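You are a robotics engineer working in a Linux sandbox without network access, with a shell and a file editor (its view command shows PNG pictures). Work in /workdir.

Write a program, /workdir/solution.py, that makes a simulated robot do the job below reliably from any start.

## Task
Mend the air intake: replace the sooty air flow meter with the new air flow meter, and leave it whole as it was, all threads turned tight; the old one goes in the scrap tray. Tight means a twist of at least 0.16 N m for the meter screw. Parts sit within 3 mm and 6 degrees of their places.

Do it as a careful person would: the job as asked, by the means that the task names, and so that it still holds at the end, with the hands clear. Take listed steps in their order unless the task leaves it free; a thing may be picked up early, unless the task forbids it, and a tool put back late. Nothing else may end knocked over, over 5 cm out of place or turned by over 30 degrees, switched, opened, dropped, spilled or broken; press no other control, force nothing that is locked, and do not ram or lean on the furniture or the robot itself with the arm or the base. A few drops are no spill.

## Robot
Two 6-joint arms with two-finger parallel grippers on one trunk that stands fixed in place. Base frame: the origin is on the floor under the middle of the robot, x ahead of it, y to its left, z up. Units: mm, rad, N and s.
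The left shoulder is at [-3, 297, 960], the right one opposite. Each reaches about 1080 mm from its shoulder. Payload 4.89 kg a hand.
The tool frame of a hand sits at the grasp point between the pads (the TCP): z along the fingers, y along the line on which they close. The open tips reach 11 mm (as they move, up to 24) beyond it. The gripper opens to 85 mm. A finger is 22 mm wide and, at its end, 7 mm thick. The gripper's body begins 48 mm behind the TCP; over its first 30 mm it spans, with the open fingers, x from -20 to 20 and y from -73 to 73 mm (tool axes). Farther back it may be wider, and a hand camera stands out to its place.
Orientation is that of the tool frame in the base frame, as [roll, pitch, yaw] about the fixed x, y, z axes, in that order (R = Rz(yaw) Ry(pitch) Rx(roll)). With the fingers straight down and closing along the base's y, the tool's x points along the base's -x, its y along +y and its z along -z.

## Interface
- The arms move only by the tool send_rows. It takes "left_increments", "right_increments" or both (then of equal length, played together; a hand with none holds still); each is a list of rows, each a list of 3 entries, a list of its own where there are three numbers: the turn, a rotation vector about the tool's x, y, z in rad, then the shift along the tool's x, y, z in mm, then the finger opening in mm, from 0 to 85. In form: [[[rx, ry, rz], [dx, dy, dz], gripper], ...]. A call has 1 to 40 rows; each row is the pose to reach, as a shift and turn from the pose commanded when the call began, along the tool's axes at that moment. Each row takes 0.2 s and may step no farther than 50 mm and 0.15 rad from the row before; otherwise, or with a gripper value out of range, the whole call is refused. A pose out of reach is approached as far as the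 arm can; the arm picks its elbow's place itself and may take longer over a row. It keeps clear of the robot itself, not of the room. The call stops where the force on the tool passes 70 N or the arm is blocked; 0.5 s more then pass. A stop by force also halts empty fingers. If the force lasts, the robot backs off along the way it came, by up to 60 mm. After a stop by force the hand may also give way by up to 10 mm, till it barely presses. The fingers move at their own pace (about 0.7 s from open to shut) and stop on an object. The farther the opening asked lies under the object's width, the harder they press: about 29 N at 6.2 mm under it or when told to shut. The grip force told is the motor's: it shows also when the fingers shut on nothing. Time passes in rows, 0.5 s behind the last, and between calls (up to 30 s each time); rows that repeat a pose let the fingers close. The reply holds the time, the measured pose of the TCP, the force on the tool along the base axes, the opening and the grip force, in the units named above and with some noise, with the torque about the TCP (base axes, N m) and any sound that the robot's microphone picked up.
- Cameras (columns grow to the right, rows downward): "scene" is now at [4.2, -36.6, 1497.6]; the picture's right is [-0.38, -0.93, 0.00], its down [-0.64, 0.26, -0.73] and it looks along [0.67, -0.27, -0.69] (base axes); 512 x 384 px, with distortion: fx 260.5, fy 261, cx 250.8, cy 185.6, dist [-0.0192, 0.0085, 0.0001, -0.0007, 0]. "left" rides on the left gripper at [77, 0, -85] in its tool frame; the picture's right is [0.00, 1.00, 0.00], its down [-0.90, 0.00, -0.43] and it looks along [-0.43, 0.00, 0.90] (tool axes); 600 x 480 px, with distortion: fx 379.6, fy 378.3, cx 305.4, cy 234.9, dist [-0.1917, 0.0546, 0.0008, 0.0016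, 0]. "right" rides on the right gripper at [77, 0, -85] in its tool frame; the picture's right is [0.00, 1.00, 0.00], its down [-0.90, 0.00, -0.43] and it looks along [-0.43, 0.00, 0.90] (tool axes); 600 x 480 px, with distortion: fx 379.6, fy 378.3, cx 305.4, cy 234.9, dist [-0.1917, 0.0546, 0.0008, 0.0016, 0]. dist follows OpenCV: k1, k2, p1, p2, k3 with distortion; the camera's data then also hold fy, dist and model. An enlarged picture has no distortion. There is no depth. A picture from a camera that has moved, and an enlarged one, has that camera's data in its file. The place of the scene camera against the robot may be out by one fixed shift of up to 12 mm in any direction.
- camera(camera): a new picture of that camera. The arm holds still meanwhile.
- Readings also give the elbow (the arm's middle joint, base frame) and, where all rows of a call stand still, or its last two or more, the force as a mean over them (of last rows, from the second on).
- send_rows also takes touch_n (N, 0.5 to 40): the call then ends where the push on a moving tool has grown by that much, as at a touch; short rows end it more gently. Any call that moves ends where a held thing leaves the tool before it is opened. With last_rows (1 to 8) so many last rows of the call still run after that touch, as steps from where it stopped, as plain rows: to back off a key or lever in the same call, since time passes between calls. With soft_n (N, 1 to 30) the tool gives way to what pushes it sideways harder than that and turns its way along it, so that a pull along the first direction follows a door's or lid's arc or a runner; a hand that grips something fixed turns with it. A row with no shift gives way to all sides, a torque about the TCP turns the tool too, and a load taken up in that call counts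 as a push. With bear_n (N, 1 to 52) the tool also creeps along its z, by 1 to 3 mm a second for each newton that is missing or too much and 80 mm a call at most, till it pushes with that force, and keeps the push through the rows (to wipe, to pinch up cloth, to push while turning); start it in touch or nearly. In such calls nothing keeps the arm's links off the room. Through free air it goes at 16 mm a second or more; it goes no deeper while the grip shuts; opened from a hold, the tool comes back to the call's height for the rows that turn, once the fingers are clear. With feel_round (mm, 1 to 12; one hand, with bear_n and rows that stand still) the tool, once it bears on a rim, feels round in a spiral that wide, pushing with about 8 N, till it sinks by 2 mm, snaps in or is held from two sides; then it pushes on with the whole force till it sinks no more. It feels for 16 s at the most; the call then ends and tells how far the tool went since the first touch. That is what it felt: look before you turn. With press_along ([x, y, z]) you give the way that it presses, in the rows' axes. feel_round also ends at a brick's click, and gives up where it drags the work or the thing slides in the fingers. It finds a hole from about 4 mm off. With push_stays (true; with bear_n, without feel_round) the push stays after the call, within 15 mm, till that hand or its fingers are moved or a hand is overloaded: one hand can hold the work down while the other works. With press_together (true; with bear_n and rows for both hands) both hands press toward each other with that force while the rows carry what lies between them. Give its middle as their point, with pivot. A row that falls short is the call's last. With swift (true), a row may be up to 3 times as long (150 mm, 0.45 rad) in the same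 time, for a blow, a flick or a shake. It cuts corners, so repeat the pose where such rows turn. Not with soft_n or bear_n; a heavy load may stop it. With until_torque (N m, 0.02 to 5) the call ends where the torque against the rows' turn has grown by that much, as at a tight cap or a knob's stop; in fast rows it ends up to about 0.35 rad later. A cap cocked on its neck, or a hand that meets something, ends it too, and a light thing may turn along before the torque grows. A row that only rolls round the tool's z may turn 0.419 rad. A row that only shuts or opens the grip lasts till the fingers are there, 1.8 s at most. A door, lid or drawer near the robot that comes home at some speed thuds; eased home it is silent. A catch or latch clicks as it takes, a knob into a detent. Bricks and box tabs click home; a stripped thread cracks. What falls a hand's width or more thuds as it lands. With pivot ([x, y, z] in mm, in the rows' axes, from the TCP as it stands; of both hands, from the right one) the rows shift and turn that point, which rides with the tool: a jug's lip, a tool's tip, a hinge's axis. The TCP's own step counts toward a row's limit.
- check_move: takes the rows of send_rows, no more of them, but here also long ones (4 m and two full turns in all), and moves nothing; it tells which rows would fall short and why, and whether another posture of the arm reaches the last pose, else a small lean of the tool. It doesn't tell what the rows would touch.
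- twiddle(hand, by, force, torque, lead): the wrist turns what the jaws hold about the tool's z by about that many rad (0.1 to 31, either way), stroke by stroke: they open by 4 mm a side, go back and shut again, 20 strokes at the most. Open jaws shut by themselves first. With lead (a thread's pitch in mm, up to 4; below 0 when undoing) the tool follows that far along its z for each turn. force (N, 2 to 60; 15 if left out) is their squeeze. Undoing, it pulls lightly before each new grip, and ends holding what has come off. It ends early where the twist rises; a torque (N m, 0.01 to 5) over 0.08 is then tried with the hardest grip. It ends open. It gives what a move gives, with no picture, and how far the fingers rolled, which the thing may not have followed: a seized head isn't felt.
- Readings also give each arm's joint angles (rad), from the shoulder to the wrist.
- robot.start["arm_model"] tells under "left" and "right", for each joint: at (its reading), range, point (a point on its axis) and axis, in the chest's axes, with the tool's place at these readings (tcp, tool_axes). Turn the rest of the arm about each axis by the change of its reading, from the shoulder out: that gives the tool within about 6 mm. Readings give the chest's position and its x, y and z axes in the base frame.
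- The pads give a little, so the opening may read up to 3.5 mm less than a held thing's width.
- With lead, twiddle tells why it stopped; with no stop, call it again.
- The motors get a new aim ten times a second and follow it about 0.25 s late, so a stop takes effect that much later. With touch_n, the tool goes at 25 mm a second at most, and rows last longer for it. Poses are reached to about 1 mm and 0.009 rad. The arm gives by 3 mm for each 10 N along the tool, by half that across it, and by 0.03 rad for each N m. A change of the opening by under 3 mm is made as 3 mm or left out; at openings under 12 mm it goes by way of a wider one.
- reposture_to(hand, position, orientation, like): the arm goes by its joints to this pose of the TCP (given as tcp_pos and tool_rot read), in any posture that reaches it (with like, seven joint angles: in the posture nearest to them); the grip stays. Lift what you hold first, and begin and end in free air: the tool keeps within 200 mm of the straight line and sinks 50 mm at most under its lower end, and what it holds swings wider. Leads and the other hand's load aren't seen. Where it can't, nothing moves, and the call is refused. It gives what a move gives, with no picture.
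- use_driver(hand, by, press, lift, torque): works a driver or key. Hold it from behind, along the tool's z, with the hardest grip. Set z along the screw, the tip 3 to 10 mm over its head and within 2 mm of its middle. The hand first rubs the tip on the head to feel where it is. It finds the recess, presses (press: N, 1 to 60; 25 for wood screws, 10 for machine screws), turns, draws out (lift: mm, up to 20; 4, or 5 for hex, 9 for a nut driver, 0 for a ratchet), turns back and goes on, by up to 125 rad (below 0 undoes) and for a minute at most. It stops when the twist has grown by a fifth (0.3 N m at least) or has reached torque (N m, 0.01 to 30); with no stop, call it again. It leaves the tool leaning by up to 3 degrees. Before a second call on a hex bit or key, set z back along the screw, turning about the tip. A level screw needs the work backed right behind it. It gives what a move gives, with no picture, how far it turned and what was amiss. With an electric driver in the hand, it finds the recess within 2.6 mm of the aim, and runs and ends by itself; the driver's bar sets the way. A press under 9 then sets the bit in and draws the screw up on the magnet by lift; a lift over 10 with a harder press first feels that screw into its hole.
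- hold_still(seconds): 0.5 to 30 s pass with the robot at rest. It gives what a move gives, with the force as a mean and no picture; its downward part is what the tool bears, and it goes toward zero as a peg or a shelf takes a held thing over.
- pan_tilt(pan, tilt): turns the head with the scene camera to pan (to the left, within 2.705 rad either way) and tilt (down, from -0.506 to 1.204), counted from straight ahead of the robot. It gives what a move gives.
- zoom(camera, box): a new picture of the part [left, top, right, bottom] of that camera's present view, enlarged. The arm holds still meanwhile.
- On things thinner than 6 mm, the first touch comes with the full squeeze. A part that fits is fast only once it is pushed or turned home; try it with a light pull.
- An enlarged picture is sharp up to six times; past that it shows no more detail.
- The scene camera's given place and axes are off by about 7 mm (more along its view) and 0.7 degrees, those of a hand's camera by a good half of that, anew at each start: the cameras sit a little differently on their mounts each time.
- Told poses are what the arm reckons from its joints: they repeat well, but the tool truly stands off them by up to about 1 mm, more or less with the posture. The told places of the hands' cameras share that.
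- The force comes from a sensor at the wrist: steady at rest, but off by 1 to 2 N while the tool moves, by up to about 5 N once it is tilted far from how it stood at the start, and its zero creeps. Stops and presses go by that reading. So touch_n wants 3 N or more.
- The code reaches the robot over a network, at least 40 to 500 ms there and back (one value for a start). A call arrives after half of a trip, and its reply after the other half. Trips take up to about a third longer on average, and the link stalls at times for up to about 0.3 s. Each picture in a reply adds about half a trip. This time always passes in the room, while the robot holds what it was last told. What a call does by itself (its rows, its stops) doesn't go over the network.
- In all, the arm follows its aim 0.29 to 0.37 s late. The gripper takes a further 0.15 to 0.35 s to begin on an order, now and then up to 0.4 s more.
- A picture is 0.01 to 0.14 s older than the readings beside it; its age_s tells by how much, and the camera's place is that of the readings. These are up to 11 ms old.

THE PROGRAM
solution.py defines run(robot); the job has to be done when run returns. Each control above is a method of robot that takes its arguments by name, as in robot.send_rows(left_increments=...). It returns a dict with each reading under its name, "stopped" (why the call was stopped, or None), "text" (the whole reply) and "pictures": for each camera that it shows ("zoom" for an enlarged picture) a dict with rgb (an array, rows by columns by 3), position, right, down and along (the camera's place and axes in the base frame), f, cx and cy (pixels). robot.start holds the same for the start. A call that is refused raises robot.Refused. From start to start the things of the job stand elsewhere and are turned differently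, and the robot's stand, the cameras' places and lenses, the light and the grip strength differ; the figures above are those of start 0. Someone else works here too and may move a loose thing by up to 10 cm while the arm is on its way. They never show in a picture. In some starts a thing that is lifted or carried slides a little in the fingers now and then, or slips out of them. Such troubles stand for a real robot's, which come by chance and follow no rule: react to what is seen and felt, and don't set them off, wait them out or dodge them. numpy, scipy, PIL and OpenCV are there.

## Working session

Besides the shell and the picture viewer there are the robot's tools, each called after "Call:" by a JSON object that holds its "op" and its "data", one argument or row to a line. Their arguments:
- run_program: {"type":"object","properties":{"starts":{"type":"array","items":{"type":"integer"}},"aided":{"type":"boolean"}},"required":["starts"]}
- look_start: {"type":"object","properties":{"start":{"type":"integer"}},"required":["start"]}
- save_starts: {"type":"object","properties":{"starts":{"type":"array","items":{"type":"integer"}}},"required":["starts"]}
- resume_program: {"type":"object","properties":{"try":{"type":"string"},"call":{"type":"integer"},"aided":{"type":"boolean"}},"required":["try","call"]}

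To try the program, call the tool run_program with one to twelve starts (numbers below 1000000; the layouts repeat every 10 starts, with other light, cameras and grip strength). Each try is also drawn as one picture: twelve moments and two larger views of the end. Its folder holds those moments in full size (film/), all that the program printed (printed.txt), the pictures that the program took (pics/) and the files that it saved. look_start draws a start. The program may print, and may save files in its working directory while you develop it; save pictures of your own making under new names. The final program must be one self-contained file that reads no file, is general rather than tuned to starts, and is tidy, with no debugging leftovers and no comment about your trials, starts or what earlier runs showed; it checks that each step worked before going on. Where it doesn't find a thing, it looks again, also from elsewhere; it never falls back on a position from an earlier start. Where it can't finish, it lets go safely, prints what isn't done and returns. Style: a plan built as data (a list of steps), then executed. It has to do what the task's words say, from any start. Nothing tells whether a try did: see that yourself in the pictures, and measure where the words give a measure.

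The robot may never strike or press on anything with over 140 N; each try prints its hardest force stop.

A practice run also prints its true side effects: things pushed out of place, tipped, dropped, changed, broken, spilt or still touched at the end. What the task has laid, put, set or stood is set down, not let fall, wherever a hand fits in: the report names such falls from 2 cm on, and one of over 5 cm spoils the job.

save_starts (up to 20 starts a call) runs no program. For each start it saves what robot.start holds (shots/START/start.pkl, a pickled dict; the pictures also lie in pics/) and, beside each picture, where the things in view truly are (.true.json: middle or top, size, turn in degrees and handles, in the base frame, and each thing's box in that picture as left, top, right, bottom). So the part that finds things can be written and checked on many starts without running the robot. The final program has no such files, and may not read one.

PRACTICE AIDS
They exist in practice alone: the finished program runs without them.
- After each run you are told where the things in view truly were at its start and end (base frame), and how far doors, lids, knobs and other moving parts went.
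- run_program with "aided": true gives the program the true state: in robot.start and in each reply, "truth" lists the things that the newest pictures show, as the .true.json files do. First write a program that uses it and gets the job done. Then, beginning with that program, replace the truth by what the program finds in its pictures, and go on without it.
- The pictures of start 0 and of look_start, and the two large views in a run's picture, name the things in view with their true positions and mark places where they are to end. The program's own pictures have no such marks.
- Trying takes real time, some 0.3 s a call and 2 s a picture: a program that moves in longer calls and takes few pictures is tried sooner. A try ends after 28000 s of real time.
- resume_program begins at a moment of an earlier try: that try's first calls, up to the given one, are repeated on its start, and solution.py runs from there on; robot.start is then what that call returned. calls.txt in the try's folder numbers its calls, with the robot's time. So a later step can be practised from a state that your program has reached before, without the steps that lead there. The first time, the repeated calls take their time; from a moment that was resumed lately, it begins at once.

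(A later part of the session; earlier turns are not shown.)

```bash
cd /workdir/dev; cat p50_sight.py
```

```text
# ---------------------------------------------------------------- finding things

def find_screw(view, guess, reach):
    """The middle of the bright ring on a screw's head, on the level of the guess, or None."""
    image = np.exp(brightness(view) - 5.0)
    grid, scores = round_scores(view, image, guess, reach, (2.9, 3.65), (4.8, 6.0))
    best = np.unravel_index(scores.argmax(), scores.shape)
    if scores[best] < 0.15:
        return None
    centre, radius, share = trace_circle(view, image, grid[best], SCREW_RING, 0.7, ridge=True)
    return centre if share > 0.6 and abs(radius - SCREW_RING) < 0.25 else None


class Sight:
    """Finds things with the head's and the right hand's cameras and notes them in the room."""

    def __init__(self, robot, room, arm):
        self.robot, self.room, self.arm = robot, room, arm
        self.head, self.eye = Eye(robot, "scene"), Eye(robot, "right", arm)
        self.gaze = np.array(robot.start["head pan, tilt"], float)
        self.glance = (0.0, 0.0)
        self.overview = self.bare = None
        self.lost = {}

    @property
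    def level(self):
        return self.room["bench"].p[2]

    def parking(self, arm):
        """A place for an arm out of the way, before its shoulder."""
        shift = [330.0, -130.0, 100.0] if arm.side == "left" else [400.0, -120.0, 120.0]
        return Pose(at_height(arm.base, arm.chain.points[1][2]) + shift, facing(yaw_of(shift)))

    def park(self, arm):
        self.room.travel(arm, self.parking(arm))

    def overviews(self):
        """Pictures of the bench from the head, which looks about for as long as more are wanted."""
        self.park(self.arm)
        for glance in ((0.0, 0.0), (0.5, 0.1), (-0.4, 0.1), (0.0, -0.25)):
            if glance != self.glance:
                self.glance = glance
                self.robot.pan_tilt(pan=float(self.gaze[0] + glance[0]), tilt=float(min(self.gaze[1] + glance[1], 1.2)))
            wide = self.head.picture()
            yield self.head.look(wide.p + 1000.0 * wide.R[:, 2], 520.0)

    def look_round(self, target, half, distance, pitch, count, upright=False, skip=()):
        """Enlarged pictures of a place from several sides."""
        views = [self.eye.look(target, half) for _ in self.room.tour(self.arm, target, distance, pitch, count, upright, skip)]
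        if len(views) < min(count, 2):
            raise Trouble(f"the hand's camera gets no view of {np.round(target)}")
        return views

    def ignored(self, view, name):
        """Where in a view other dark things, the hand's own fingers and their load are."""
        dark = [solid for other, solid in self.room.things.items()
                if other != name and other in ("intake", "new meter", "old meter", "driver", "left arm")]
        parts = view.hand + view.load + ([] if name == "driver" else [part for solid in dark for part in solid.parts])
        size = 2 * round(1.5 * view.focal[0] / 250.0) + 1
        return cv2.dilate(paint(view, parts), np.ones((size, size), np.uint8))

    def blocks(self, name):
        """What a thing can neither enter nor be seen through."""
        names = ("bench", "stand", "rack", "tray", "left arm") if name != "driver" else ("bench", "intake", "left arm")
        return [self.room.things[other] for other in names if other in self.room and other != name]

    # ---- things that stand on the bench

    def spot(self, view, name, near=None, within=900.0, sized=False):
        """A rough pose of a standing thing from one picture, or None."""
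        kind, shade = KINDS[name], brightness(view)

        def fits(pose):
            if np.linalg.norm(flat(pose.p - (self.arm.base if near is None else near))) > within:
                return False
            if name != "stand":
                return name != "rack" or np.linalg.norm(pose.p - self.room["stand"].p) > 60.0
            wood, holes = (view.sample(shade, pose(points)[None]) for points in (STAND_HOLES * [1, 0, 1], STAND_HOLES))
            return (wood - holes).max() > 0.4

        level = None if sized else self.level + kind.height
        return spot(view, kind.feature(view), kind.levels, kind.seen, level, kind.period, fits,
                    convex=name not in ("intake", "rack"), least=0.7 if name in ("stand", "leaflet") else 0.55)

    def map_bench(self, view):
        """Note all that a picture from the head shows."""
        for name in ("intake", "leaflet", "tray", "driver", "rack"):
            near = self.room["driver"].p if name == "rack" and "driver" in self.room else self.room["stand"].p
            pose = self.spot(view, name, near, 60.0 if name == "rack" else 900.0)
            if pose:
                self.room.put(name, pose)
        places = level_grid(self.room["stand"].p, 700.0, 10.0)
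        free = view.shows(places)
        for solid in self.room.others("bench"):
            free &= ~solid.hides(view.p, places)
        close = free & (np.linalg.norm(places - self.room["stand"].p, axis=-1) < 220.0)
        for feature, tolerance in ((warmth, 0.09), (brightness, 0.4)):
            values = view.sample(feature(view), places)
            free &= np.abs(values - np.median(values[close])) < tolerance
        labels = ndimage.label(ndimage.binary_opening(free))[0]
        bare = labels == 1 + np.bincount(labels[close])[1:].argmax()
        self.bare = np.c_[places[bare], 10.0 * ndimage.distance_transform_edt(bare)[bare] - 5.0]

    def over_bench(self, place):
        edges = ConvexHull(self.bare[:, :2]).equations
        return (edges @ [place[0], place[1], 1.0]).max() < 30.0

    def free_spots(self, radius, near):
        """Bare places on the bench, some way apart, the nearest to a point first."""
        places = self.bare[self.bare[:, 3] > radius, :3]
        for solid in self.room.others("bench", "left arm"):
            places = places[solid.distance(places + 10.0 * UP) > radius]
        spots = []
        while len(places) and len(spots) < 40:
            spots.append(places[np.linalg.norm(flat(near)[:2] - places[:, :2], axis=1).argmin()])
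            places = places[np.linalg.norm(places - spots[-1], axis=1) > 25.0]
        return spots

    def survey(self):
        """Find the meter stand, whose size tells the bench's height, and the things round it."""
        for view in self.overviews():
            stand = self.spot(view, "stand", within=1200.0, sized=True)
            if stand:
                stand = fit_outline([view], warmth, STAND, stand, [0, 0, 0.1, 40, 40, 40], [6, 4, 3], 0.03)[0]
                self.room.put("bench", Pose(stand.p), BENCH)
                self.room.put("stand", stand)
                self.overview = view
                return self.map_bench(view)
        raise Trouble("the meter stand is not to be seen")

    def calibrate(self):
        """Learn how the hand's camera sits on its mount, and the bench's height, from the stand's holes."""
        target = self.room["stand"]([0, 0, STAND_TOP])
        for _ in self.room.tour(self.arm, target, 330.0, 20, 2):
            view = self.eye.picture()
            stand = self.spot(view, "stand", target, 250.0, sized=True)
            if stand:
                break
        else:
            self.survey()
            raise Trouble("the meter stand is not where it was")
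        stand = fit_outline([view], warmth, STAND, stand, [0, 0, 0.1, 20, 20, 20], [4, 3, 2], 0.03)[0]
        self.room.put("bench", Pose(stand.p), BENCH)
        self.room.put("stand", stand)
        marks, sightings = stand(STAND_HOLES), []
        for distance, pitch, count in ((225.0, 42, 2), (185.0, 14, 4)):
            for view in self.look_round(marks.mean(axis=0), 68.0, distance, pitch, count, upright=pitch < 20):
                holes = [find_hole(view, mark, STAND_HOLE, 18.0) for mark in marks]
                sightings += [(view, k, view.project(hole)) for k, hole in enumerate(holes) if hole is not None]
        if len(sightings) < 6:
            raise Trouble("the stand's holes are not to be seen")
        mount, marks, misses = fit_mount(sightings, marks, np.linalg.norm(STAND_HOLES[1] - STAND_HOLES[0]))
        if misses.max() > 0.8:
            raise Trouble("the views of the stand do not agree")
        self.eye.mount = mount
        stand = Pose(marks.mean(axis=0) - STAND_TOP * UP, rz(yaw_of(marks[1] - marks[0]) - math.pi / 2))
        self.room.put("bench", Pose(stand.p), BENCH)
        self.room.put("stand", stand)
        seen = self.spot(self.overview, "stand", stand.p, 40.0)
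        if seen:
            self.head.mount[3:] += self.overview.told_R.T @ (stand.p - seen.p)
            self.overview.remount(self.head.mount)
        self.map_bench(self.overview)

    def rough_places(self, name):
        """Where a standing thing may be: where it last was, then where the head sees it."""
        if name in self.room:
            yield self.room[name]
        for view in self.overviews():
            pose = self.spot(view, name, self.room["stand"].p)
            if pose:
                self.room.put(name, pose)
                yield pose

    def fit_standing(self, view, name, pose):
        kind = KINDS[name]
        return fit_outline([view], kind.feature, kind.seen, pose, [0, 0, 0.1, 5, 5, 0], [4, 2, 1.5], 0.03,
                           ignored=[self.ignored(view, name)])

    def find_standing(self, name):
        """Find the stand, the rack or the tray from close by."""
        top = np.vstack(KINDS[name].parts)[:, 2].max()
        for rough in self.rough_places(name):
            for _ in self.room.tour(self.arm, rough([0, 0, top]), 270.0, 20, 2, skip=(name,)):
                view = self.eye.look(rough([0, 0, top / 2]), 135.0)
                pose = self.spot(view, name, rough.p, 200.0)
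                if not pose:
                    view = self.eye.picture()
                    pose = self.spot(view, name, rough.p, 200.0)
                pose, share = self.fit_standing(view, name, pose) if pose else (None, 0.0)
                if share > 0.3:
                    if name == "rack":
                        hole = find_hole(self.eye.look(pose(top * UP), 25.0), pose(top * UP), RACK_HOLE, 8.0)
                        pose = pose if hole is None else Pose(hole - top * UP, pose.R)
                    self.room.put(name, pose)
                    return pose
        raise Trouble(f"the {name} is not to be seen")

    def still_stands(self, name):
        """Whether a picture from where the hand is shows a standing thing at its noted pose."""
        seen, share = self.fit_standing(self.eye.picture(), name, self.room[name])
        return share > 0.45 and np.linalg.norm(seen.p - self.room[name].p) < 3.0

    def tray_holds_meter(self):
        """Whether something of a meter's size hides the tray's floor, and nothing lies over its rim."""
        tray = self.find_standing("tray")
        view = self.eye.look(tray(12.0 * UP), 100.0)
        inside = level_grid(12.0 * UP, 60.0, 1.0)[15:-15]
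        rim = np.vstack([np.linspace(a, b, 60) for a, b in itertools.pairwise(
            np.array([[1, 1, 1], [-1, 1, 1], [-1, -1, 1], [1, -1, 1], [1, 1, 1]]) * [66.0, 51.0, 24.0])])[None]
        inside, rim = (view.sample(redness(view), tray(points)) for points in (inside, rim))
        dull = 0.5 * np.median(inside)
        return np.sum(inside < dull) > 700 and ndimage.uniform_filter1d((rim[0] < dull) * 1.0, 8).max() < 0.9

    # ---- screws and the seat

    def see_screw(self, meter, k, reach=3.0):
        """The head of the screw in an ear of a meter, or None. Its ring shines only to some sides."""
        guess, rays = meter(EARS[k] + 12.5 * UP), []
        for pitch, count in ((12, 2), (8, 4)):
            for _ in self.room.tour(self.arm, guess, 175.0, pitch, count, True, ("new meter", "old meter")):
                view = self.eye.look(guess, 18.0 + reach)
                point = find_screw(view, guess, reach)
                if point is None:
                    continue
                for other, pixel in rays:
                    head, miss = meet([(other, pixel), (view, view.project(point))])
                    if miss < 0.6 and np.linalg.norm(view.p - other.p) > 28.0 and abs(head[2] - guess[2]) < 12.0:
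                        return head
                rays.append((view, view.project(point)))
        return None

    def find_seat(self):
        """Find the old meter in the intake by its two screws and its brown connector; returns the screws' heads."""
        for rough in self.rough_places("intake"):
            self.room.put("old meter", rough)
            heads = [self.see_screw(rough, k, 20.0) for k in range(2)]
            if any(head is None for head in heads):
                continue
            if abs(np.linalg.norm(heads[1] - heads[0]) - np.linalg.norm(EARS[1] - EARS[0])) > 1.2:
                continue
            view, seats = self.eye.look(np.mean(heads, axis=0), 45.0), []
            for a, b in (heads, heads[::-1]):
                axes = rz(yaw_of(b - a) - yaw_of(EARS[1] - EARS[0]))
                seat = Pose(at_height((a + b) / 2 - axes @ EARS.mean(axis=0), self.level + SEAT), axes)
                seats.append((view.sample(warmth(view), seat(level_grid([0, 21, 13.6], 4.0, 1.0))).mean(), seat, [a, b]))
            _, seat, heads = max(seats, key=lambda s: s[0])
            self.room.put("intake", seat)
            self.room.put("old meter", seat)
            return heads
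        raise Trouble("the old meter's screws are not to be seen")

    # ---- things that may lie any way

    def fit(self, views, name, pose, stiff=(0.3, 0.3, 0.3, 8, 8, 8), reaches=(5, 4, 3, 2, 1.5, 1), axes=np.eye(3)):
        feature, least = EDGES[name]
        return fit_outline(views, feature, KINDS[name].seen, pose, stiff, reaches, least, self.blocks(name),
                           [self.ignored(view, name) for view in views], axes)

    def variants(self, name, pose):
        """A pose and those that look much like it."""
        if name == "driver":
            ends = (Pose(np.zeros(3)), Pose([0, 0, 188.0], turn([math.pi, 0, 0])))
            return [pose @ end @ Pose(np.zeros(3), rz(a)) for end in ends for a in np.radians([0, 20, 40])]
        return [pose @ Pose(np.zeros(3), rz(a)) for a in np.radians([0, 180])]

    def blobs_like(self, view, name):
        """Places at which a view shows a patch of about the colour and size of a thing, the likeliest first."""
        kind, found = KINDS[name], []
        image = kind.feature(view)
        known = self.ignored(view, name) | paint(view, self.room.things["leaflet"].parts if "leaflet" in self.room else [])
        for contour in blobs(np.where(known > 0, np.percentile(image, 20), image), kind.levels, 12, image.size / 6):
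            place = view.on_level(contour[:, 0].mean(axis=0), self.level + 25.0)
            area = cv2.contourArea(contour) / view.scale(place) ** 2
            if 420.0 < area < 3600.0 and np.linalg.norm(flat(place - self.arm.base)) < 1150.0 and self.over_bench(place):
                patch = cv2.drawContours(np.zeros(image.shape, np.uint8), [contour], 0, 1, -1)
                band = cv2.dilate(patch, np.ones((7, 7), np.uint8)) > patch
                contrast = np.median(image[patch > 0]) - np.median(image[band])
                found.append((min(contrast, 0.7) - 0.4 * abs(math.log(area / 1500.0)), place))
        places = []
        for worth, place in sorted(found, key=lambda f: -f[0]):
            if worth > 0.15 and all(np.linalg.norm(place - other) > 30.0 for other in places):
                places.append(place)
        return places

    def loose_places(self, name):
        """Where a loose thing may be: where it last was, then wherever a camera sees its like."""
        middle = np.vstack(KINDS[name].seen).mean(axis=0)
        if name in self.room:
            yield self.room[name](middle)
        last = self.room[name] if name in self.room else self.lost.get(name)
        for centre in ([at_height(last(middle), self.level)] if last else []) + [self.room["stand"].p]:
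            for _ in self.room.tour(self.arm, centre + 60.0 * UP, 330.0, 12, 2, skip=(name,)):
                yield from self.blobs_like(self.eye.picture(), name)[:2]
        for view in self.overviews():
            yield from self.blobs_like(view, name)[:3]

    def find_near(self, name):
        """Measure a thing that should be close to its noted pose, or else search for it."""
        if name not in self.room:
            return self.find_loose(name)
        noted, middle = self.room[name], np.vstack(KINDS[name].seen).mean(axis=0)
        if name == "driver":
            views = self.look_round(noted(middle), 55.0, 200.0, 50, 2, skip=(name,))
        else:
            views = self.look_round(noted(8.0 * UP), 46.0, 180.0, 16, 2, upright=True, skip=(name,))
        pose, share = self.fit(views, name, noted, (0.05, 0.05, 0.1, 3, 3, 3), (5, 3, 2, 1.5, 1, 0.6))
        if share < 0.55:
            if name == "new meter" and self.in_stand(noted):
                self.find_standing("stand")
            pose = self.find_loose(name)
            if not self.in_stand(pose):
                return pose
            views = self.look_round(pose(8.0 * UP), 46.0, 180.0, 16, 2, upright=True, skip=(name,))
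        if name != "driver" and self.in_stand(pose):
            upright = Pose(at_height(pose(8.0 * UP), self.level + STAND_TOP), rz(pose.yaw))
            pose = self.fit(views, name, upright, (0, 0, 0.1, 3, 3, 0), (1.5, 1, 0.6))[0]
        self.room.put(name, pose)
        return pose

    def in_stand(self, meter):
        return meter.tilt < 0.08 and np.linalg.norm(self.room["stand"](STAND_HOLES) - meter.p, axis=1).min() < 3.5

    def find_loose(self, name):
        """Find a meter or the driver, however it lies."""
        kind, tried = KINDS[name], []
        middle = np.vstack(kind.seen).mean(axis=0)
        for place in self.loose_places(name):
            if sum(np.linalg.norm(place - other) < 25.0 for other in tried) > 1:
                continue
            tried.append(place)
            try:
                views = self.look_round(place, 68.0, 235.0, 50 if name == "driver" else 27, 3, skip=(name, "bench"))
            except Trouble:
                continue
            guesses = search_poses(views, kind.feature, kind.seen, place, self.blocks(name),
                                   [self.ignored(view, name) for view in views])
            guesses = [pose for guess in guesses[:1 if name == "driver" else 3] for pose in self.variants(name, guess)]
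            if name != "driver":
                guesses += [Pose(hole, rz(yaw)) for hole in self.room["stand"](STAND_HOLES)
                            if np.linalg.norm(flat(hole - place)) < 30.0 for yaw in np.radians(np.arange(0, 360, 30))]
            fits = [self.fit(views, name, pose) for pose in guesses]
            fits = [fit for fit in fits if fit[0](np.vstack(kind.parts))[:, 2].min() > self.level - 4.0]
            pose, share = max(fits + [(None, 0.0)], key=lambda fit: fit[1])
            if share > 0.5 and np.linalg.norm(pose(middle) - place) < 45.0:
                if name == "driver" and name in self.room:
                    turned = yaw_of(pose.R.T @ self.room[name].R[:, 0])
                    pose = pose @ Pose(np.zeros(3), rz(turned - wrap(turned, math.pi / 3)))
                self.room.put(name, pose)
                return pose
        raise Trouble(f"the {name} is not to be found")

    def still_there(self, name):
        """Whether a picture from where the hand is shows the thing at its noted pose."""
        pose = self.room[name]
        middle = np.vstack(KINDS[name].seen).mean(axis=0)
        view = self.eye.look(pose(middle), 50.0)
        seen, share = self.fit([view], name, pose, (0.02, 0.02, 0.02, 2, 2, 0.5), (3, 2, 1))
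        return share > 0.35 and np.linalg.norm(seen(middle) - pose(middle)) < 2.5

    def inspect_meter(self):
        """Measure how a meter sits in the fingers; returns whether it has slid between the pads."""
        tool, load = self.arm.tool, self.arm.load
        noted = tool @ load.in_hand
        view = self.eye.look(noted(-10.0 * UP), 58.0)
        fingers = [cv2.dilate(paint(view, view.hand), np.ones((11, 11), np.uint8))]
        feature, least = EDGES[load.name]

        def fit(pose, stiff, reaches):
            return fit_outline([view], feature, METER, pose, stiff, reaches, least, ignored=fingers, axes=tool.R)

        slides = [tool @ Pose([0, 0, z], turn([0, angle, 0])) @ load.in_hand for z in (0, 6) for angle in (0, -0.2, 0.2)]
        seen, share = max((fit(pose, [0, 0.15, 0, 5, 0.5, 5], (6, 4, 3, 2, 1, 0.6)) for pose in slides), key=lambda f: f[1])
        slid = share > max(0.45, fit(noted, [0, 0.004, 0, 0.2, 0.2, 0.2], (1, 0.6))[1] + 0.12)
        if slid:
            load.in_hand = tool.inverse() @ seen
        return slid

    def see_handle(self):
        """The pose of the driver in the tool's frame, as its handle shows it. Depth is seen poorly,
        so it is taken to have slid only along itself, unless the picture clearly shows otherwise."""
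        tool, load = self.arm.tool, self.arm.load
        middle = Pose(HANDLE_MIDDLE * UP)
        noted, parts = tool @ load.handle @ middle, [middle.inverse()(part) for part in HANDLE]
        across = unit(np.cross(tool.R[:, 1], noted.R[:, 2]))
        axes = np.column_stack([across, tool.R[:, 1], np.cross(across, tool.R[:, 1])])
        view = self.eye.look(noted(-10.0 * UP), 48.0)

        def best(shifts, leans, twists, stiff):
            guesses = [Pose(noted.p + axes @ [x, 0, z], turn(lean * axes[:, 1]) @ noted.R @ rz(twist))
                       for x, z, lean, twist in itertools.product(shifts, (0, -5, -11), leans, twists)]
            return max((fit_outline([view], greenness, parts, guess, stiff, (6, 4, 3, 2, 1, 0.6), 0.05, axes=axes)
                        for guess in guesses), key=lambda fit: fit[1])

        twists = (0.0, math.pi / 6) if abs(self.arm.width - load.width) > 1.5 else (0.0,)
        slid = best([0.0], [0.0], [0.0], [0.01, 0.02, 0.01, 0, 0.5, 6])
        shifted = best((0, -10, 10), (0, -0.2, 0.2), twists, [0.01, 0.15, 0.01, 6, 0.5, 6])
        apart = abs((shifted[0].p - noted.p) @ across) > 4.0 or shifted[0].R[:, 2] @ noted.R[:, 2] < math.cos(0.08)
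        pose, share = shifted if shifted[1] > slid[1] + 0.12 and (apart or slid[1] < 0.35) else slid
        if share < 0.35:
            raise Trouble("the driver is not to be seen in the fingers")
        return tool.inverse() @ pose @ middle.inverse()

    def inspect_driver(self):
        """Measure how the driver sits in the fingers: roughly by its handle, then by the end of its shank."""
        tool, load = self.arm.tool, self.arm.load
        load.handle, load.width = self.see_handle(), self.arm.width
        pose = tool @ load.handle
        view = self.eye.look(pose(8.0 * UP), 14.0)
        handle = cv2.dilate(paint(view, [pose(part) for part in HANDLE]), np.ones((21, 21), np.uint8))
        fine, share = fit_outline([view], darkness, SHANK, pose, [0, 0, 0, 2, 2, 0], (3.5, 2.5, 1.5, 0.8, 0.4), 0.04,
                                  ignored=[handle], axes=tool.R)
        load.in_hand = tool.inverse() @ (fine if share > 0.4 else pose)
        return load.in_hand, share

    def follow_driver(self):
        """Note how the driver has slid in the fingers; returns whether only along itself."""
        load, seen = self.arm.load, self.see_handle()
        slide = (load.handle.inverse() @ seen).p
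        if np.linalg.norm(slide[:2]) > 2.2 or seen.R[:, 2] @ load.handle.R[:, 2] < math.cos(0.06):
            load.in_hand, load.handle, load.width = seen, seen, self.arm.width
            return False
        if abs(slide[2]) > 0.7:
            load.in_hand, load.handle = load.in_hand @ Pose(slide[2] * UP), load.handle @ Pose(slide[2] * UP)
        return True
```

```bash
cd /workdir/dev; cat p60_job.py p62_driver.py
```

```text
# ---------------------------------------------------------------- the job

def lean_of(tool):
    return math.acos(min(1.0, -tool.R[2, 2]))


def spun(pose, count):
    """A pose turned about the upright through its origin in so many even steps."""
    return [Pose(pose.p, rz(2 * math.pi * k / count) @ pose.R) for k in range(count)]


class Job:
    """The steps of the job. Each looks at how things stand, so it can be begun again after a trouble."""

    def __init__(self, robot):
        self.room = Room()
        self.left, self.right = Arm(robot, "left"), Arm(robot, "right")
        self.sight = Sight(robot, self.room, self.right)
        self.depot = self.left_post = self.driver_yaw = None
        self.heads = [None, None]

    # ---- taking and letting go

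    def fits_hand(self, tool, opening, name, least=2.0):
        """The least gap on the way in along the fingers, and out upwards; None if it is too small."""
        poses = [tool, tool.backed(20.0), tool.backed(55.0), tool.moved(25.0 * UP), tool.moved(65.0 * UP)]
        gap = self.room.hand_gap(tool, opening - 12.0, (name,))
        for pose in poses:
            if gap > least:
                gap = min(gap, self.room.clearance(self.right, pose, opening, (name,), loaded=False))
        return gap if gap > least else None

    def awkward(self, tool):
        """A cost for leaning fingers and past failures, and a small one for a far reach and a camera on the far side."""
        wrist = flat(tool.backed(240.0).p - self.right.base)
        cost = lean_of(tool) ** 2 + 0.5 * self.room.failures_near(tool)
        return cost + max(0.0, np.linalg.norm(wrist) - 600.0) / 2000.0 + 0.02 * (tool.R[:, 0] @ unit(wrist))

    def best_place(self, name, in_hand, width, targets, steepest=1.3):
        """Of some poses for a held thing, the one that the hand reaches best, with its cost."""
        best = (math.inf, None)
        tools = [(target, target @ in_hand.inverse()) for target in targets]
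        for cost, target, tool in sorted(((self.awkward(tool), target, tool) for target, tool in tools
                                          if lean_of(tool) < steepest), key=lambda t: t[0]):
            if cost + 0.15 > best[0]:
                break
            gap = self.fits_hand(tool, width + 14.0, name)
            if gap is not None and cost + 1.5 / gap < best[0]:
                best = (cost + 1.5 / gap, target)
        return best

    def choose_grasp(self, name, pose, *wishes, steepest=1.3):
        """The grasp on a thing at a pose that serves best to bring it to another. A wish is some
        grasps and some such poses; the first wish that can be met counts."""
        for grasps, targets in wishes:
            best = (math.inf, None)
            for cost, grasp in sorted(((grasp.cost + self.awkward(pose @ grasp.tool), grasp) for grasp in grasps
                                       if lean_of(pose @ grasp.tool) < 1.0), key=lambda option: option[0]):
                gap = self.fits_hand(pose @ grasp.tool, grasp.width + 14.0, name) if cost < best[0] else None
                if gap is not None and cost + 1.5 / gap < best[0]:
                    cost += 1.5 / gap + self.best_place(name, grasp.tool.inverse(), grasp.width, targets, steepest)[0]
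                    best = (cost, grasp) if cost < best[0] else best
            if best[1]:
                return best[1]
        raise Cramped(f"the hand cannot get at the {name}")

    def nudge(self, name):
        """Push a lying thing along the bench with shut fingers, to where it has more room."""
        arm, room, thing = self.right, self.room, self.room.things[name]
        points = thing.pose(skin(KINDS[name].seen, 7.0))
        middle, finger = at_height(points.mean(axis=0), self.sight.level + 5.0), np.vstack(hand_balls(0.0)[:2])[:, :3]

        def gap(shift):
            return room.gap(np.c_[points + shift, np.zeros(len(points))], (name, "bench"))

        ways = [way for way in map(heading, np.radians(np.arange(0, 360, 15)))
                if min(gap(s * way) for s in (8, 20, 32, 45)) > min(gap(0.0), 0.0) - 1.5
                and self.sight.over_bench(middle + 130.0 * way)]
        ways.sort(key=lambda way: -min(gap(45.0 * way), 40.0) - 15.0 * way @ unit(flat(arm.base - middle)))
        for way, lean, swing in itertools.product(ways, (0.0, 0.35, 0.7), np.radians([0, 30, -30, 60, -60, 90, -90])):
            axes = facing(yaw_of(middle - arm.base) + swing, lean)
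            start = Pose(middle + 11.0 * math.sin(lean) * UP, axes).backed(finger_reach(0.0))
            while min(thing.distance(start(finger) + z * UP).min() for z in (0.0, 10.0, 20.0)) < 4.0:
                start = start.moved(-2.0 * way)
            path = [start.moved(s * way + z * UP) for s in (0.0, 25.0, 50.0) for z in (0.0, 30.0, 70.0)]
            if all(room.clearance(arm, tool, 0.0, (name,)) > 2.0 for tool in path):
                room.travel(arm, path[2], 0.0)
                if arm.feel(start, 6.0, 5.0) < 2.0:
                    arm.feel(path[-3], 8.0, 4.0)
                    room.put(name, thing.pose.moved(flat(arm.tool.p - start.p)))
                    arm.go(arm.aim.moved(-3.0 * way))
                arm.go(arm.aim.moved(70.0 * UP), step=15.0)
                arm.grip(50.0)
                return
        raise Trouble(f"the hand can neither take nor push the {name}")

    def take(self, name, grasp):
        """Close the right hand on a thing."""
        arm, tool = self.right, self.room[name] @ grasp.tool
        self.room.travel(arm, tool.backed(55.0), grasp.width + 14.0)
        if not self.seated(name) and not self.sight.still_there(name):
            raise Trouble(f"the {name} is no longer where it was")
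        if arm.feel(tool, 6.0, 5.0) > 2.0:
            self.room.failures.append(tool)
            raise Trouble(f"the fingers met something on the way to the {name}")
        miss = (tool.inverse() @ arm.tool).p
        width = arm.grip(0.0)
        if not grasp.width - 4.0 < width < grasp.width + 4.0:
            arm.grip(grasp.width + 14.0)
            raise Trouble(f"the fingers closed to {width} mm, not on the {name}")
        arm.load = Load(name, KINDS[name].parts, grasp.tool.inverse().moved(-miss * [1, 0, 1]), width)
        self.room.remove(name)

    def lift(self, height, force=15.0):
        if self.right.feel(self.right.aim.moved(height * UP), force, 5.0) > 3.0:
            raise Trouble(f"the {self.right.load.name} does not come free")

    def tool_for(self, pose):
        """The tool pose that brings the right hand's load to a pose."""
        return pose @ self.right.load.in_hand.inverse()

    def place_for_load(self, targets, steepest=1.3):
        load = self.right.load
        return self.best_place(load.name, load.in_hand, load.width, targets, steepest)[1]

    def let_go(self, back=55.0):
        arm = self.right
        load, arm.load = arm.load, None
        self.room.put(load.name, arm.tool @ load.in_hand, load.parts)
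        arm.grip(load.width + 14.0)
        arm.go(arm.aim.backed(back), step=12.0)

    def bring_over(self, name, places, height):
        """Bring the load that high over the best of some places on a standing thing, which may
        have been moved. Returns the place, or None if the hand reaches none as it holds the load."""
        for fresh in (False, True):
            place = self.place_for_load(places())
            if place is None:
                return None
            self.room.travel(self.right, self.tool_for(place.moved(height * UP)))
            if fresh or self.sight.still_stands(name):
                return place
            self.sight.find_standing(name)

    def inspect_load(self):
        """Measure how the driver or a meter sits in the fingers, against the bare bench."""
        arm, load = self.right, self.right.load
        stand, is_driver = self.room["stand"].p, load.name == "driver"
        for spot in self.sight.free_spots(45.0 if is_driver else 70.0, (self.depot.p + stand) / 2 if self.depot else stand)[:20]:
            for swing in np.radians([0, 45, -45, 90, -90, 135, -135, 180]):
                axes = rz(swing) @ arm.aim.R
                ray, height = axes @ (load.in_hand.p - CAMERA_AT), 45.0 if is_driver else 90.0
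                tool = Pose(at_height(spot + ray * height / min(ray[2], -60.0), spot[2] + height) - axes @ load.in_hand.p, axes)
                if self.room.clearance(arm, tool) > 20.0:
                    self.room.travel(arm, tool)
                    return self.sight.inspect_driver() if is_driver else self.sight.inspect_meter()
        raise Trouble(f"there is no bare place over which to look at the {load.name}")

    def lower(self, place, early=12.0):
        """Lower the load till it rests, about at a pose, and let it go."""
        arm = self.right
        if arm.feel(self.tool_for(place.moved(-8.0 * UP)), 5.0, 2.5) > 8.0 + early:
            raise Trouble(f"the {arm.load.name} met something on its way down")
        if not arm.stopped and arm.force[2] < 2.0:
            raise Trouble(f"there is nothing under the {arm.load.name}")
        self.let_go()

    def recover(self):
        """After a trouble: let things settle, and get the right hand out of any narrow place."""
        arm = self.right
        arm.rest(1.5)
        if not arm.load and 0.0 == arm.opening < arm.width - 1.0:
            arm.grip(min(85.0, arm.width + 14.0))
        if self.room.clearance(arm, arm.tool, q=arm.q) < 15.0:
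            arm.feel(arm.aim.moved(50.0 * UP) if arm.load else arm.aim.backed(45.0), 25.0, 5.0)

    def set_down(self):
        """Set whatever the right hand holds, but for the driver, down on bare bench."""
        arm = self.right
        if arm.load and arm.load.name != "driver":
            for spot in self.sight.free_spots(70.0, arm.tool.p)[:1]:
                self.room.travel(arm, Pose(spot + 130.0 * UP, facing(yaw_of(spot - arm.base))))
            self.release(arm)

    def release(self, arm):
        """Lower a hand till it touches, and open it."""
        arm.feel(Pose(at_height(arm.aim.p, self.sight.level), arm.aim.R), 5.0, 5.0)
        arm.load = None
        arm.grip(50.0)
        arm.feel(arm.aim.moved(100.0 * UP), 20.0, 5.0)

    def clear_hands(self):
        for arm in (self.right, self.left):
            if arm.load:
                self.release(arm)
        self.sight.park(self.right)
        self.park_left()

    # ---- the first look

    def survey(self):
        self.park_left()
        self.sight.survey()

    def calibrate(self):
        self.sight.calibrate()

    def find_seat(self):
        self.heads = self.sight.find_seat()

    # ---- the meters

    def stand_places(self):
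        return [pose for hole in self.room["stand"](STAND_HOLES) for pose in spun(Pose(hole), 24)]

    def seated(self, name):
        return name in self.room and np.linalg.norm(self.room[name].p - self.room["intake"].p) < 3.0

    def stand_new_meter(self):
        """Stand the new meter upright in a hole of the meter stand."""
        arm, name = self.right, "new meter"
        for _ in range(4):
            if arm.load:
                self.inspect_load()
            else:
                if self.sight.in_stand(self.sight.find_near(name)):
                    return
                self.take_meter(name, HEAD_GRASPS, self.stand_places())
                self.lift(65.0)
            place = self.bring_over("stand", self.stand_places, PROBE + 16.0)
            if place:
                self.lower(place, 4.0)
            else:
                self.lay_handier()
        raise Trouble("the new meter does not stand in the stand")

    def handy_places(self):
        """Sets of poses for a meter in the open, those first from which it is best stood upright."""
        base, stand = self.right.base, self.room["stand"].p
        spots = self.sight.free_spots(80.0, stand + 200.0 * unit(flat(base - stand)))[:12:4]
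        for rests, facing_base in ((RESTS[:1], 0.3), (RESTS[:3], 0.3), (RESTS, -1.0)):
            yield [pose for spot in spots for pose in lying_meters(spot, rests)
                   if pose.R[:, 2] @ unit(flat(base - spot)) > facing_base]

    def take_meter(self, name, grasps, targets):
        """Take a meter so that it can be brought to one of some poses, or else into the open."""
        handy = [(METER_GRASPS, places) for places in self.handy_places()]
        try:
            self.take(name, self.choose_grasp(name, self.room[name], (grasps, targets), *handy))
        except Cramped:
            if not self.seated(name):
                self.nudge(name)
            raise

    def lay_handier(self):
        """Lay the held meter down in the open, to take it anew."""
        for places in self.handy_places():
            place = self.place_for_load(places)
            if place:
                self.room.travel(self.right, self.tool_for(place.moved(35.0 * UP)))
                return self.lower(place)
        raise Trouble("there is no room to lay the meter down")

    def tray_places(self):
        return lying_meters(self.room["tray"](TRAY_FLOOR * UP))

    def scrap_old_meter(self):
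        """Pull the old meter out and lay it in the scrap tray."""
        arm, name = self.right, "old meter"
        for _ in range(4):
            if not arm.load:
                if self.sight.tray_holds_meter() and not self.seated(name):
                    return
                if not self.seated(name):
                    self.sight.find_near(name)
                self.take_meter(name, HEAD_GRASPS if self.seated(name) else METER_GRASPS, self.tray_places())
                self.lift(65.0, 30.0)
            place = self.bring_over("tray", self.tray_places, 40.0)
            if place:
                self.lower(place)
            else:
                self.lay_handier()
        raise Trouble("the old meter does not lie in the tray")

    def fit_new_meter(self):
        """Take the new meter, with the screws in its ears, from the stand and push it home in the intake."""
        arm, name, seat = self.right, "new meter", self.room["intake"]
        if not self.seated(name):
            if arm.load:
                self.inspect_load()
            else:
                self.stand_new_meter()
                upright = [grasp for grasp in HEAD_GRASPS if grasp.width > 35.0 and lean_of(grasp.tool) < 0.1]
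                self.take(name, self.choose_grasp(name, self.room[name], (upright, [seat])))
                self.lift(65.0)
            self.room.travel(arm, self.tool_for(seat.moved((PROBE + 14.0) * UP)))
            if arm.feel(self.tool_for(seat.moved((PROBE - 8.0) * UP)), 6.0, 2.0) > 2.0:
                raise Trouble("the new meter does not go into the intake")
            arm.feel(self.tool_for(seat.moved(-9.0 * UP)), 24.0, 2.0)
            if (arm.tool @ arm.load.in_hand).p[2] > seat.p[2] + 2.0:
                raise Trouble("the new meter does not go home")
            self.let_go()
            self.room.put(name, seat)
        self.heads = [self.sight.see_screw(seat, k) for k in range(2)]
        if any(head is None for head in self.heads):
            raise Trouble("a screw is missing from the new meter")

    # ---- the driver: the rack is reached only with leaning fingers, so the left hand takes it in between

    def choose_depot(self):
        """Choose where the left hand is to hold the driver by its blade: over bare bench beside the work."""
        left, stand = self.left, self.room["stand"].p
        aside = stand + 240.0 * unit(flat(stand - self.room["intake"].p))
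        options = []
        for spot in [s for s in self.sight.free_spots(70.0, aside) if np.linalg.norm(s - stand) > 215.0][:12]:
            for yaw in np.radians([-45, -60, -75, -90, -30]):
                depot, axes = Pose(spot + 65.0 * UP, rz(yaw - math.pi / 2)), facing(yaw, math.radians(65))
                tool = Pose(depot(37.0 * UP) - 8.0 * axes[:, 2], axes)
                q = left.chain.posture(tool)
                if q is not None and self.room.clearance(left, tool, 40.0, ("left arm",)) > 18.0 \
                        and self.right.chain.posture(Pose(depot(180.0 * UP), facing(0.0))) is not None:
                    slack = np.minimum(q - left.chain.range[:, 0], left.chain.range[:, 1] - q).min()
                    options.append((np.linalg.norm(spot - aside) / 300.0 - min(slack, 0.45), depot, tool))
        if not options:
            raise Trouble("there is no room to pass the driver from hand to hand")
        _, self.depot, self.left_post = min(options, key=lambda option: option[0])

    def move_left(self, goal, opening=40.0):
        self.room.remove("left arm")
        try:
            self.room.travel(self.left, goal, opening)
        finally:
            self.room.put_arm(self.left)

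    def park_left(self):
        self.move_left(self.sight.parking(self.left))

    def ready_left(self):
        """Bring the open left hand to its post."""
        if np.linalg.norm(self.left.tool.p - self.left_post.p) > 3.0:
            if np.linalg.norm(flat(self.right.tool.p - self.depot.p)) < 330.0:
                self.sight.park(self.right)
            self.move_left(self.left_post)
        if self.left.width < 35.0:
            self.left.grip(40.0)
            self.room.put_arm(self.left)

    def align_driver(self, place):
        """Bring the driver to a pose close by, however it has slid in the fingers on the way."""
        self.sight.follow_driver()
        self.room.travel(self.right, self.tool_for(place))

    def pass_driver(self, then=None):
        """Pass the driver from the right hand to the left, turned so that a given grasp can follow."""
        left, right = self.left, self.right
        self.ready_left()
        places = spun(self.depot, 6)
        if then:
            places = [place for place in places if self.fits_hand(place @ then.tool, then.width + 14.0, "driver")
                      and self.awkward(place @ then.tool) < lean_of(then.tool) ** 2 + 0.06] or places
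        place = self.place_for_load(places, 1.7) or self.place_for_load(spun(self.depot, 6), 1.7)
        if place is None:
            raise Trouble("the hands cannot meet")
        self.room.travel(right, self.tool_for(place.moved(65.0 * UP)))
        self.align_driver(place.moved(65.0 * UP))
        if right.feel(self.tool_for(place), 6.0, 5.0) > 2.0:
            raise Trouble("the driver met the left fingers")
        if not 3.5 < left.grip(0.0) < 8.0:
            left.grip(40.0)
            raise Trouble("the left fingers did not close on the driver's blade")
        left.load = Load("driver", DRIVER, left.tool.inverse() @ place, left.width)
        self.room.put_arm(left)
        self.let_go()

    def take_from_left(self, grasp):
        self.take("driver", grasp)
        self.left.load = None
        self.left.grip(40.0)
        self.room.put_arm(self.left)
        self.lift(65.0)

    def fetch_driver(self, then=None):
        """Get the driver into the left hand, from wherever it is."""
        if self.left.load:
            self.left.rest()
            return
        if not self.right.load:
            pose = self.sight.find_loose("driver")
            self.driver_yaw = pose.yaw if self.driver_yaw is None else self.driver_yaw
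            if self.room.things["left arm"].distance(pose([[0, 0, 100.0]]) + [[0, 0, 0], [0, 0, 90], [0, 0, 180]]).min() < 110.0:
                self.sight.park(self.right)
                self.park_left()
            grasps = driver_grasps(RACK_LEANS if pose.tilt < 0.5 else np.radians([45, 60, 75, 90]))
            self.take("driver", self.choose_grasp("driver", pose, (grasps, spun(self.depot, 6)), steepest=1.7))
            self.lift(65.0)
        self.pass_driver(then)

    def wield_driver(self):
        """Get the driver into the right hand, along its fingers."""
        arm = self.right
        if arm.load and arm.load.name == "driver":
            self.inspect_load()
            if drives_well(arm.load.in_hand, arm.width) and arm.load.in_hand.p[2] < 110.0:
                return
        self.fetch_driver()
        pose = self.sight.find_near("driver")
        grasps = [grasp for grasp in driver_grasps([0.0]) if grasp.cost == 0.0]
        grasps = [grasp for grasp in grasps if abs((pose @ grasp.tool).R[:, 1] @ self.depot.R[:, 1]) > 0.85]
        self.take_from_left(self.choose_grasp("driver", pose, (grasps, [pose])))
        self.inspect_load()

    def rack_place(self):
        return Pose(self.room["rack"]((RACK_TOP - RACK_DEPTH) * UP), rz(self.driver_yaw))

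    def return_driver(self):
        """Stand the driver in its rack, turned as it was."""
        if self.driver_yaw is None:
            return
        if "rack" not in self.room:
            self.sight.find_standing("rack")
        for _ in range(3):
            home = self.rack_place()
            if not self.right.load and not self.left.load:
                pose = self.sight.find_near("driver")
                if pose.tilt < 0.1 and np.linalg.norm(pose.p - home.p) < 6.0:
                    return
            self.fetch_driver(self.choose_grasp("driver", home, (driver_grasps(RACK_LEANS), [home])))
            self.sight.find_standing("rack")
            pose = self.sight.find_near("driver")
            self.take_from_left(self.choose_grasp("driver", pose, *((driver_grasps(RACK_LEANS), spun(self.rack_place(), n)) for n in (1, 12))))
            place = self.bring_over("rack", lambda: [self.rack_place()], RACK_DEPTH + 24.0) \
                or self.bring_over("rack", lambda: spun(self.rack_place(), 12), RACK_DEPTH + 24.0)
            if place:
                self.align_driver(place.moved((RACK_DEPTH + 16.0) * UP))
                self.lower(place, 14.0)
        raise Trouble("the driver does not stand in its rack")
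```

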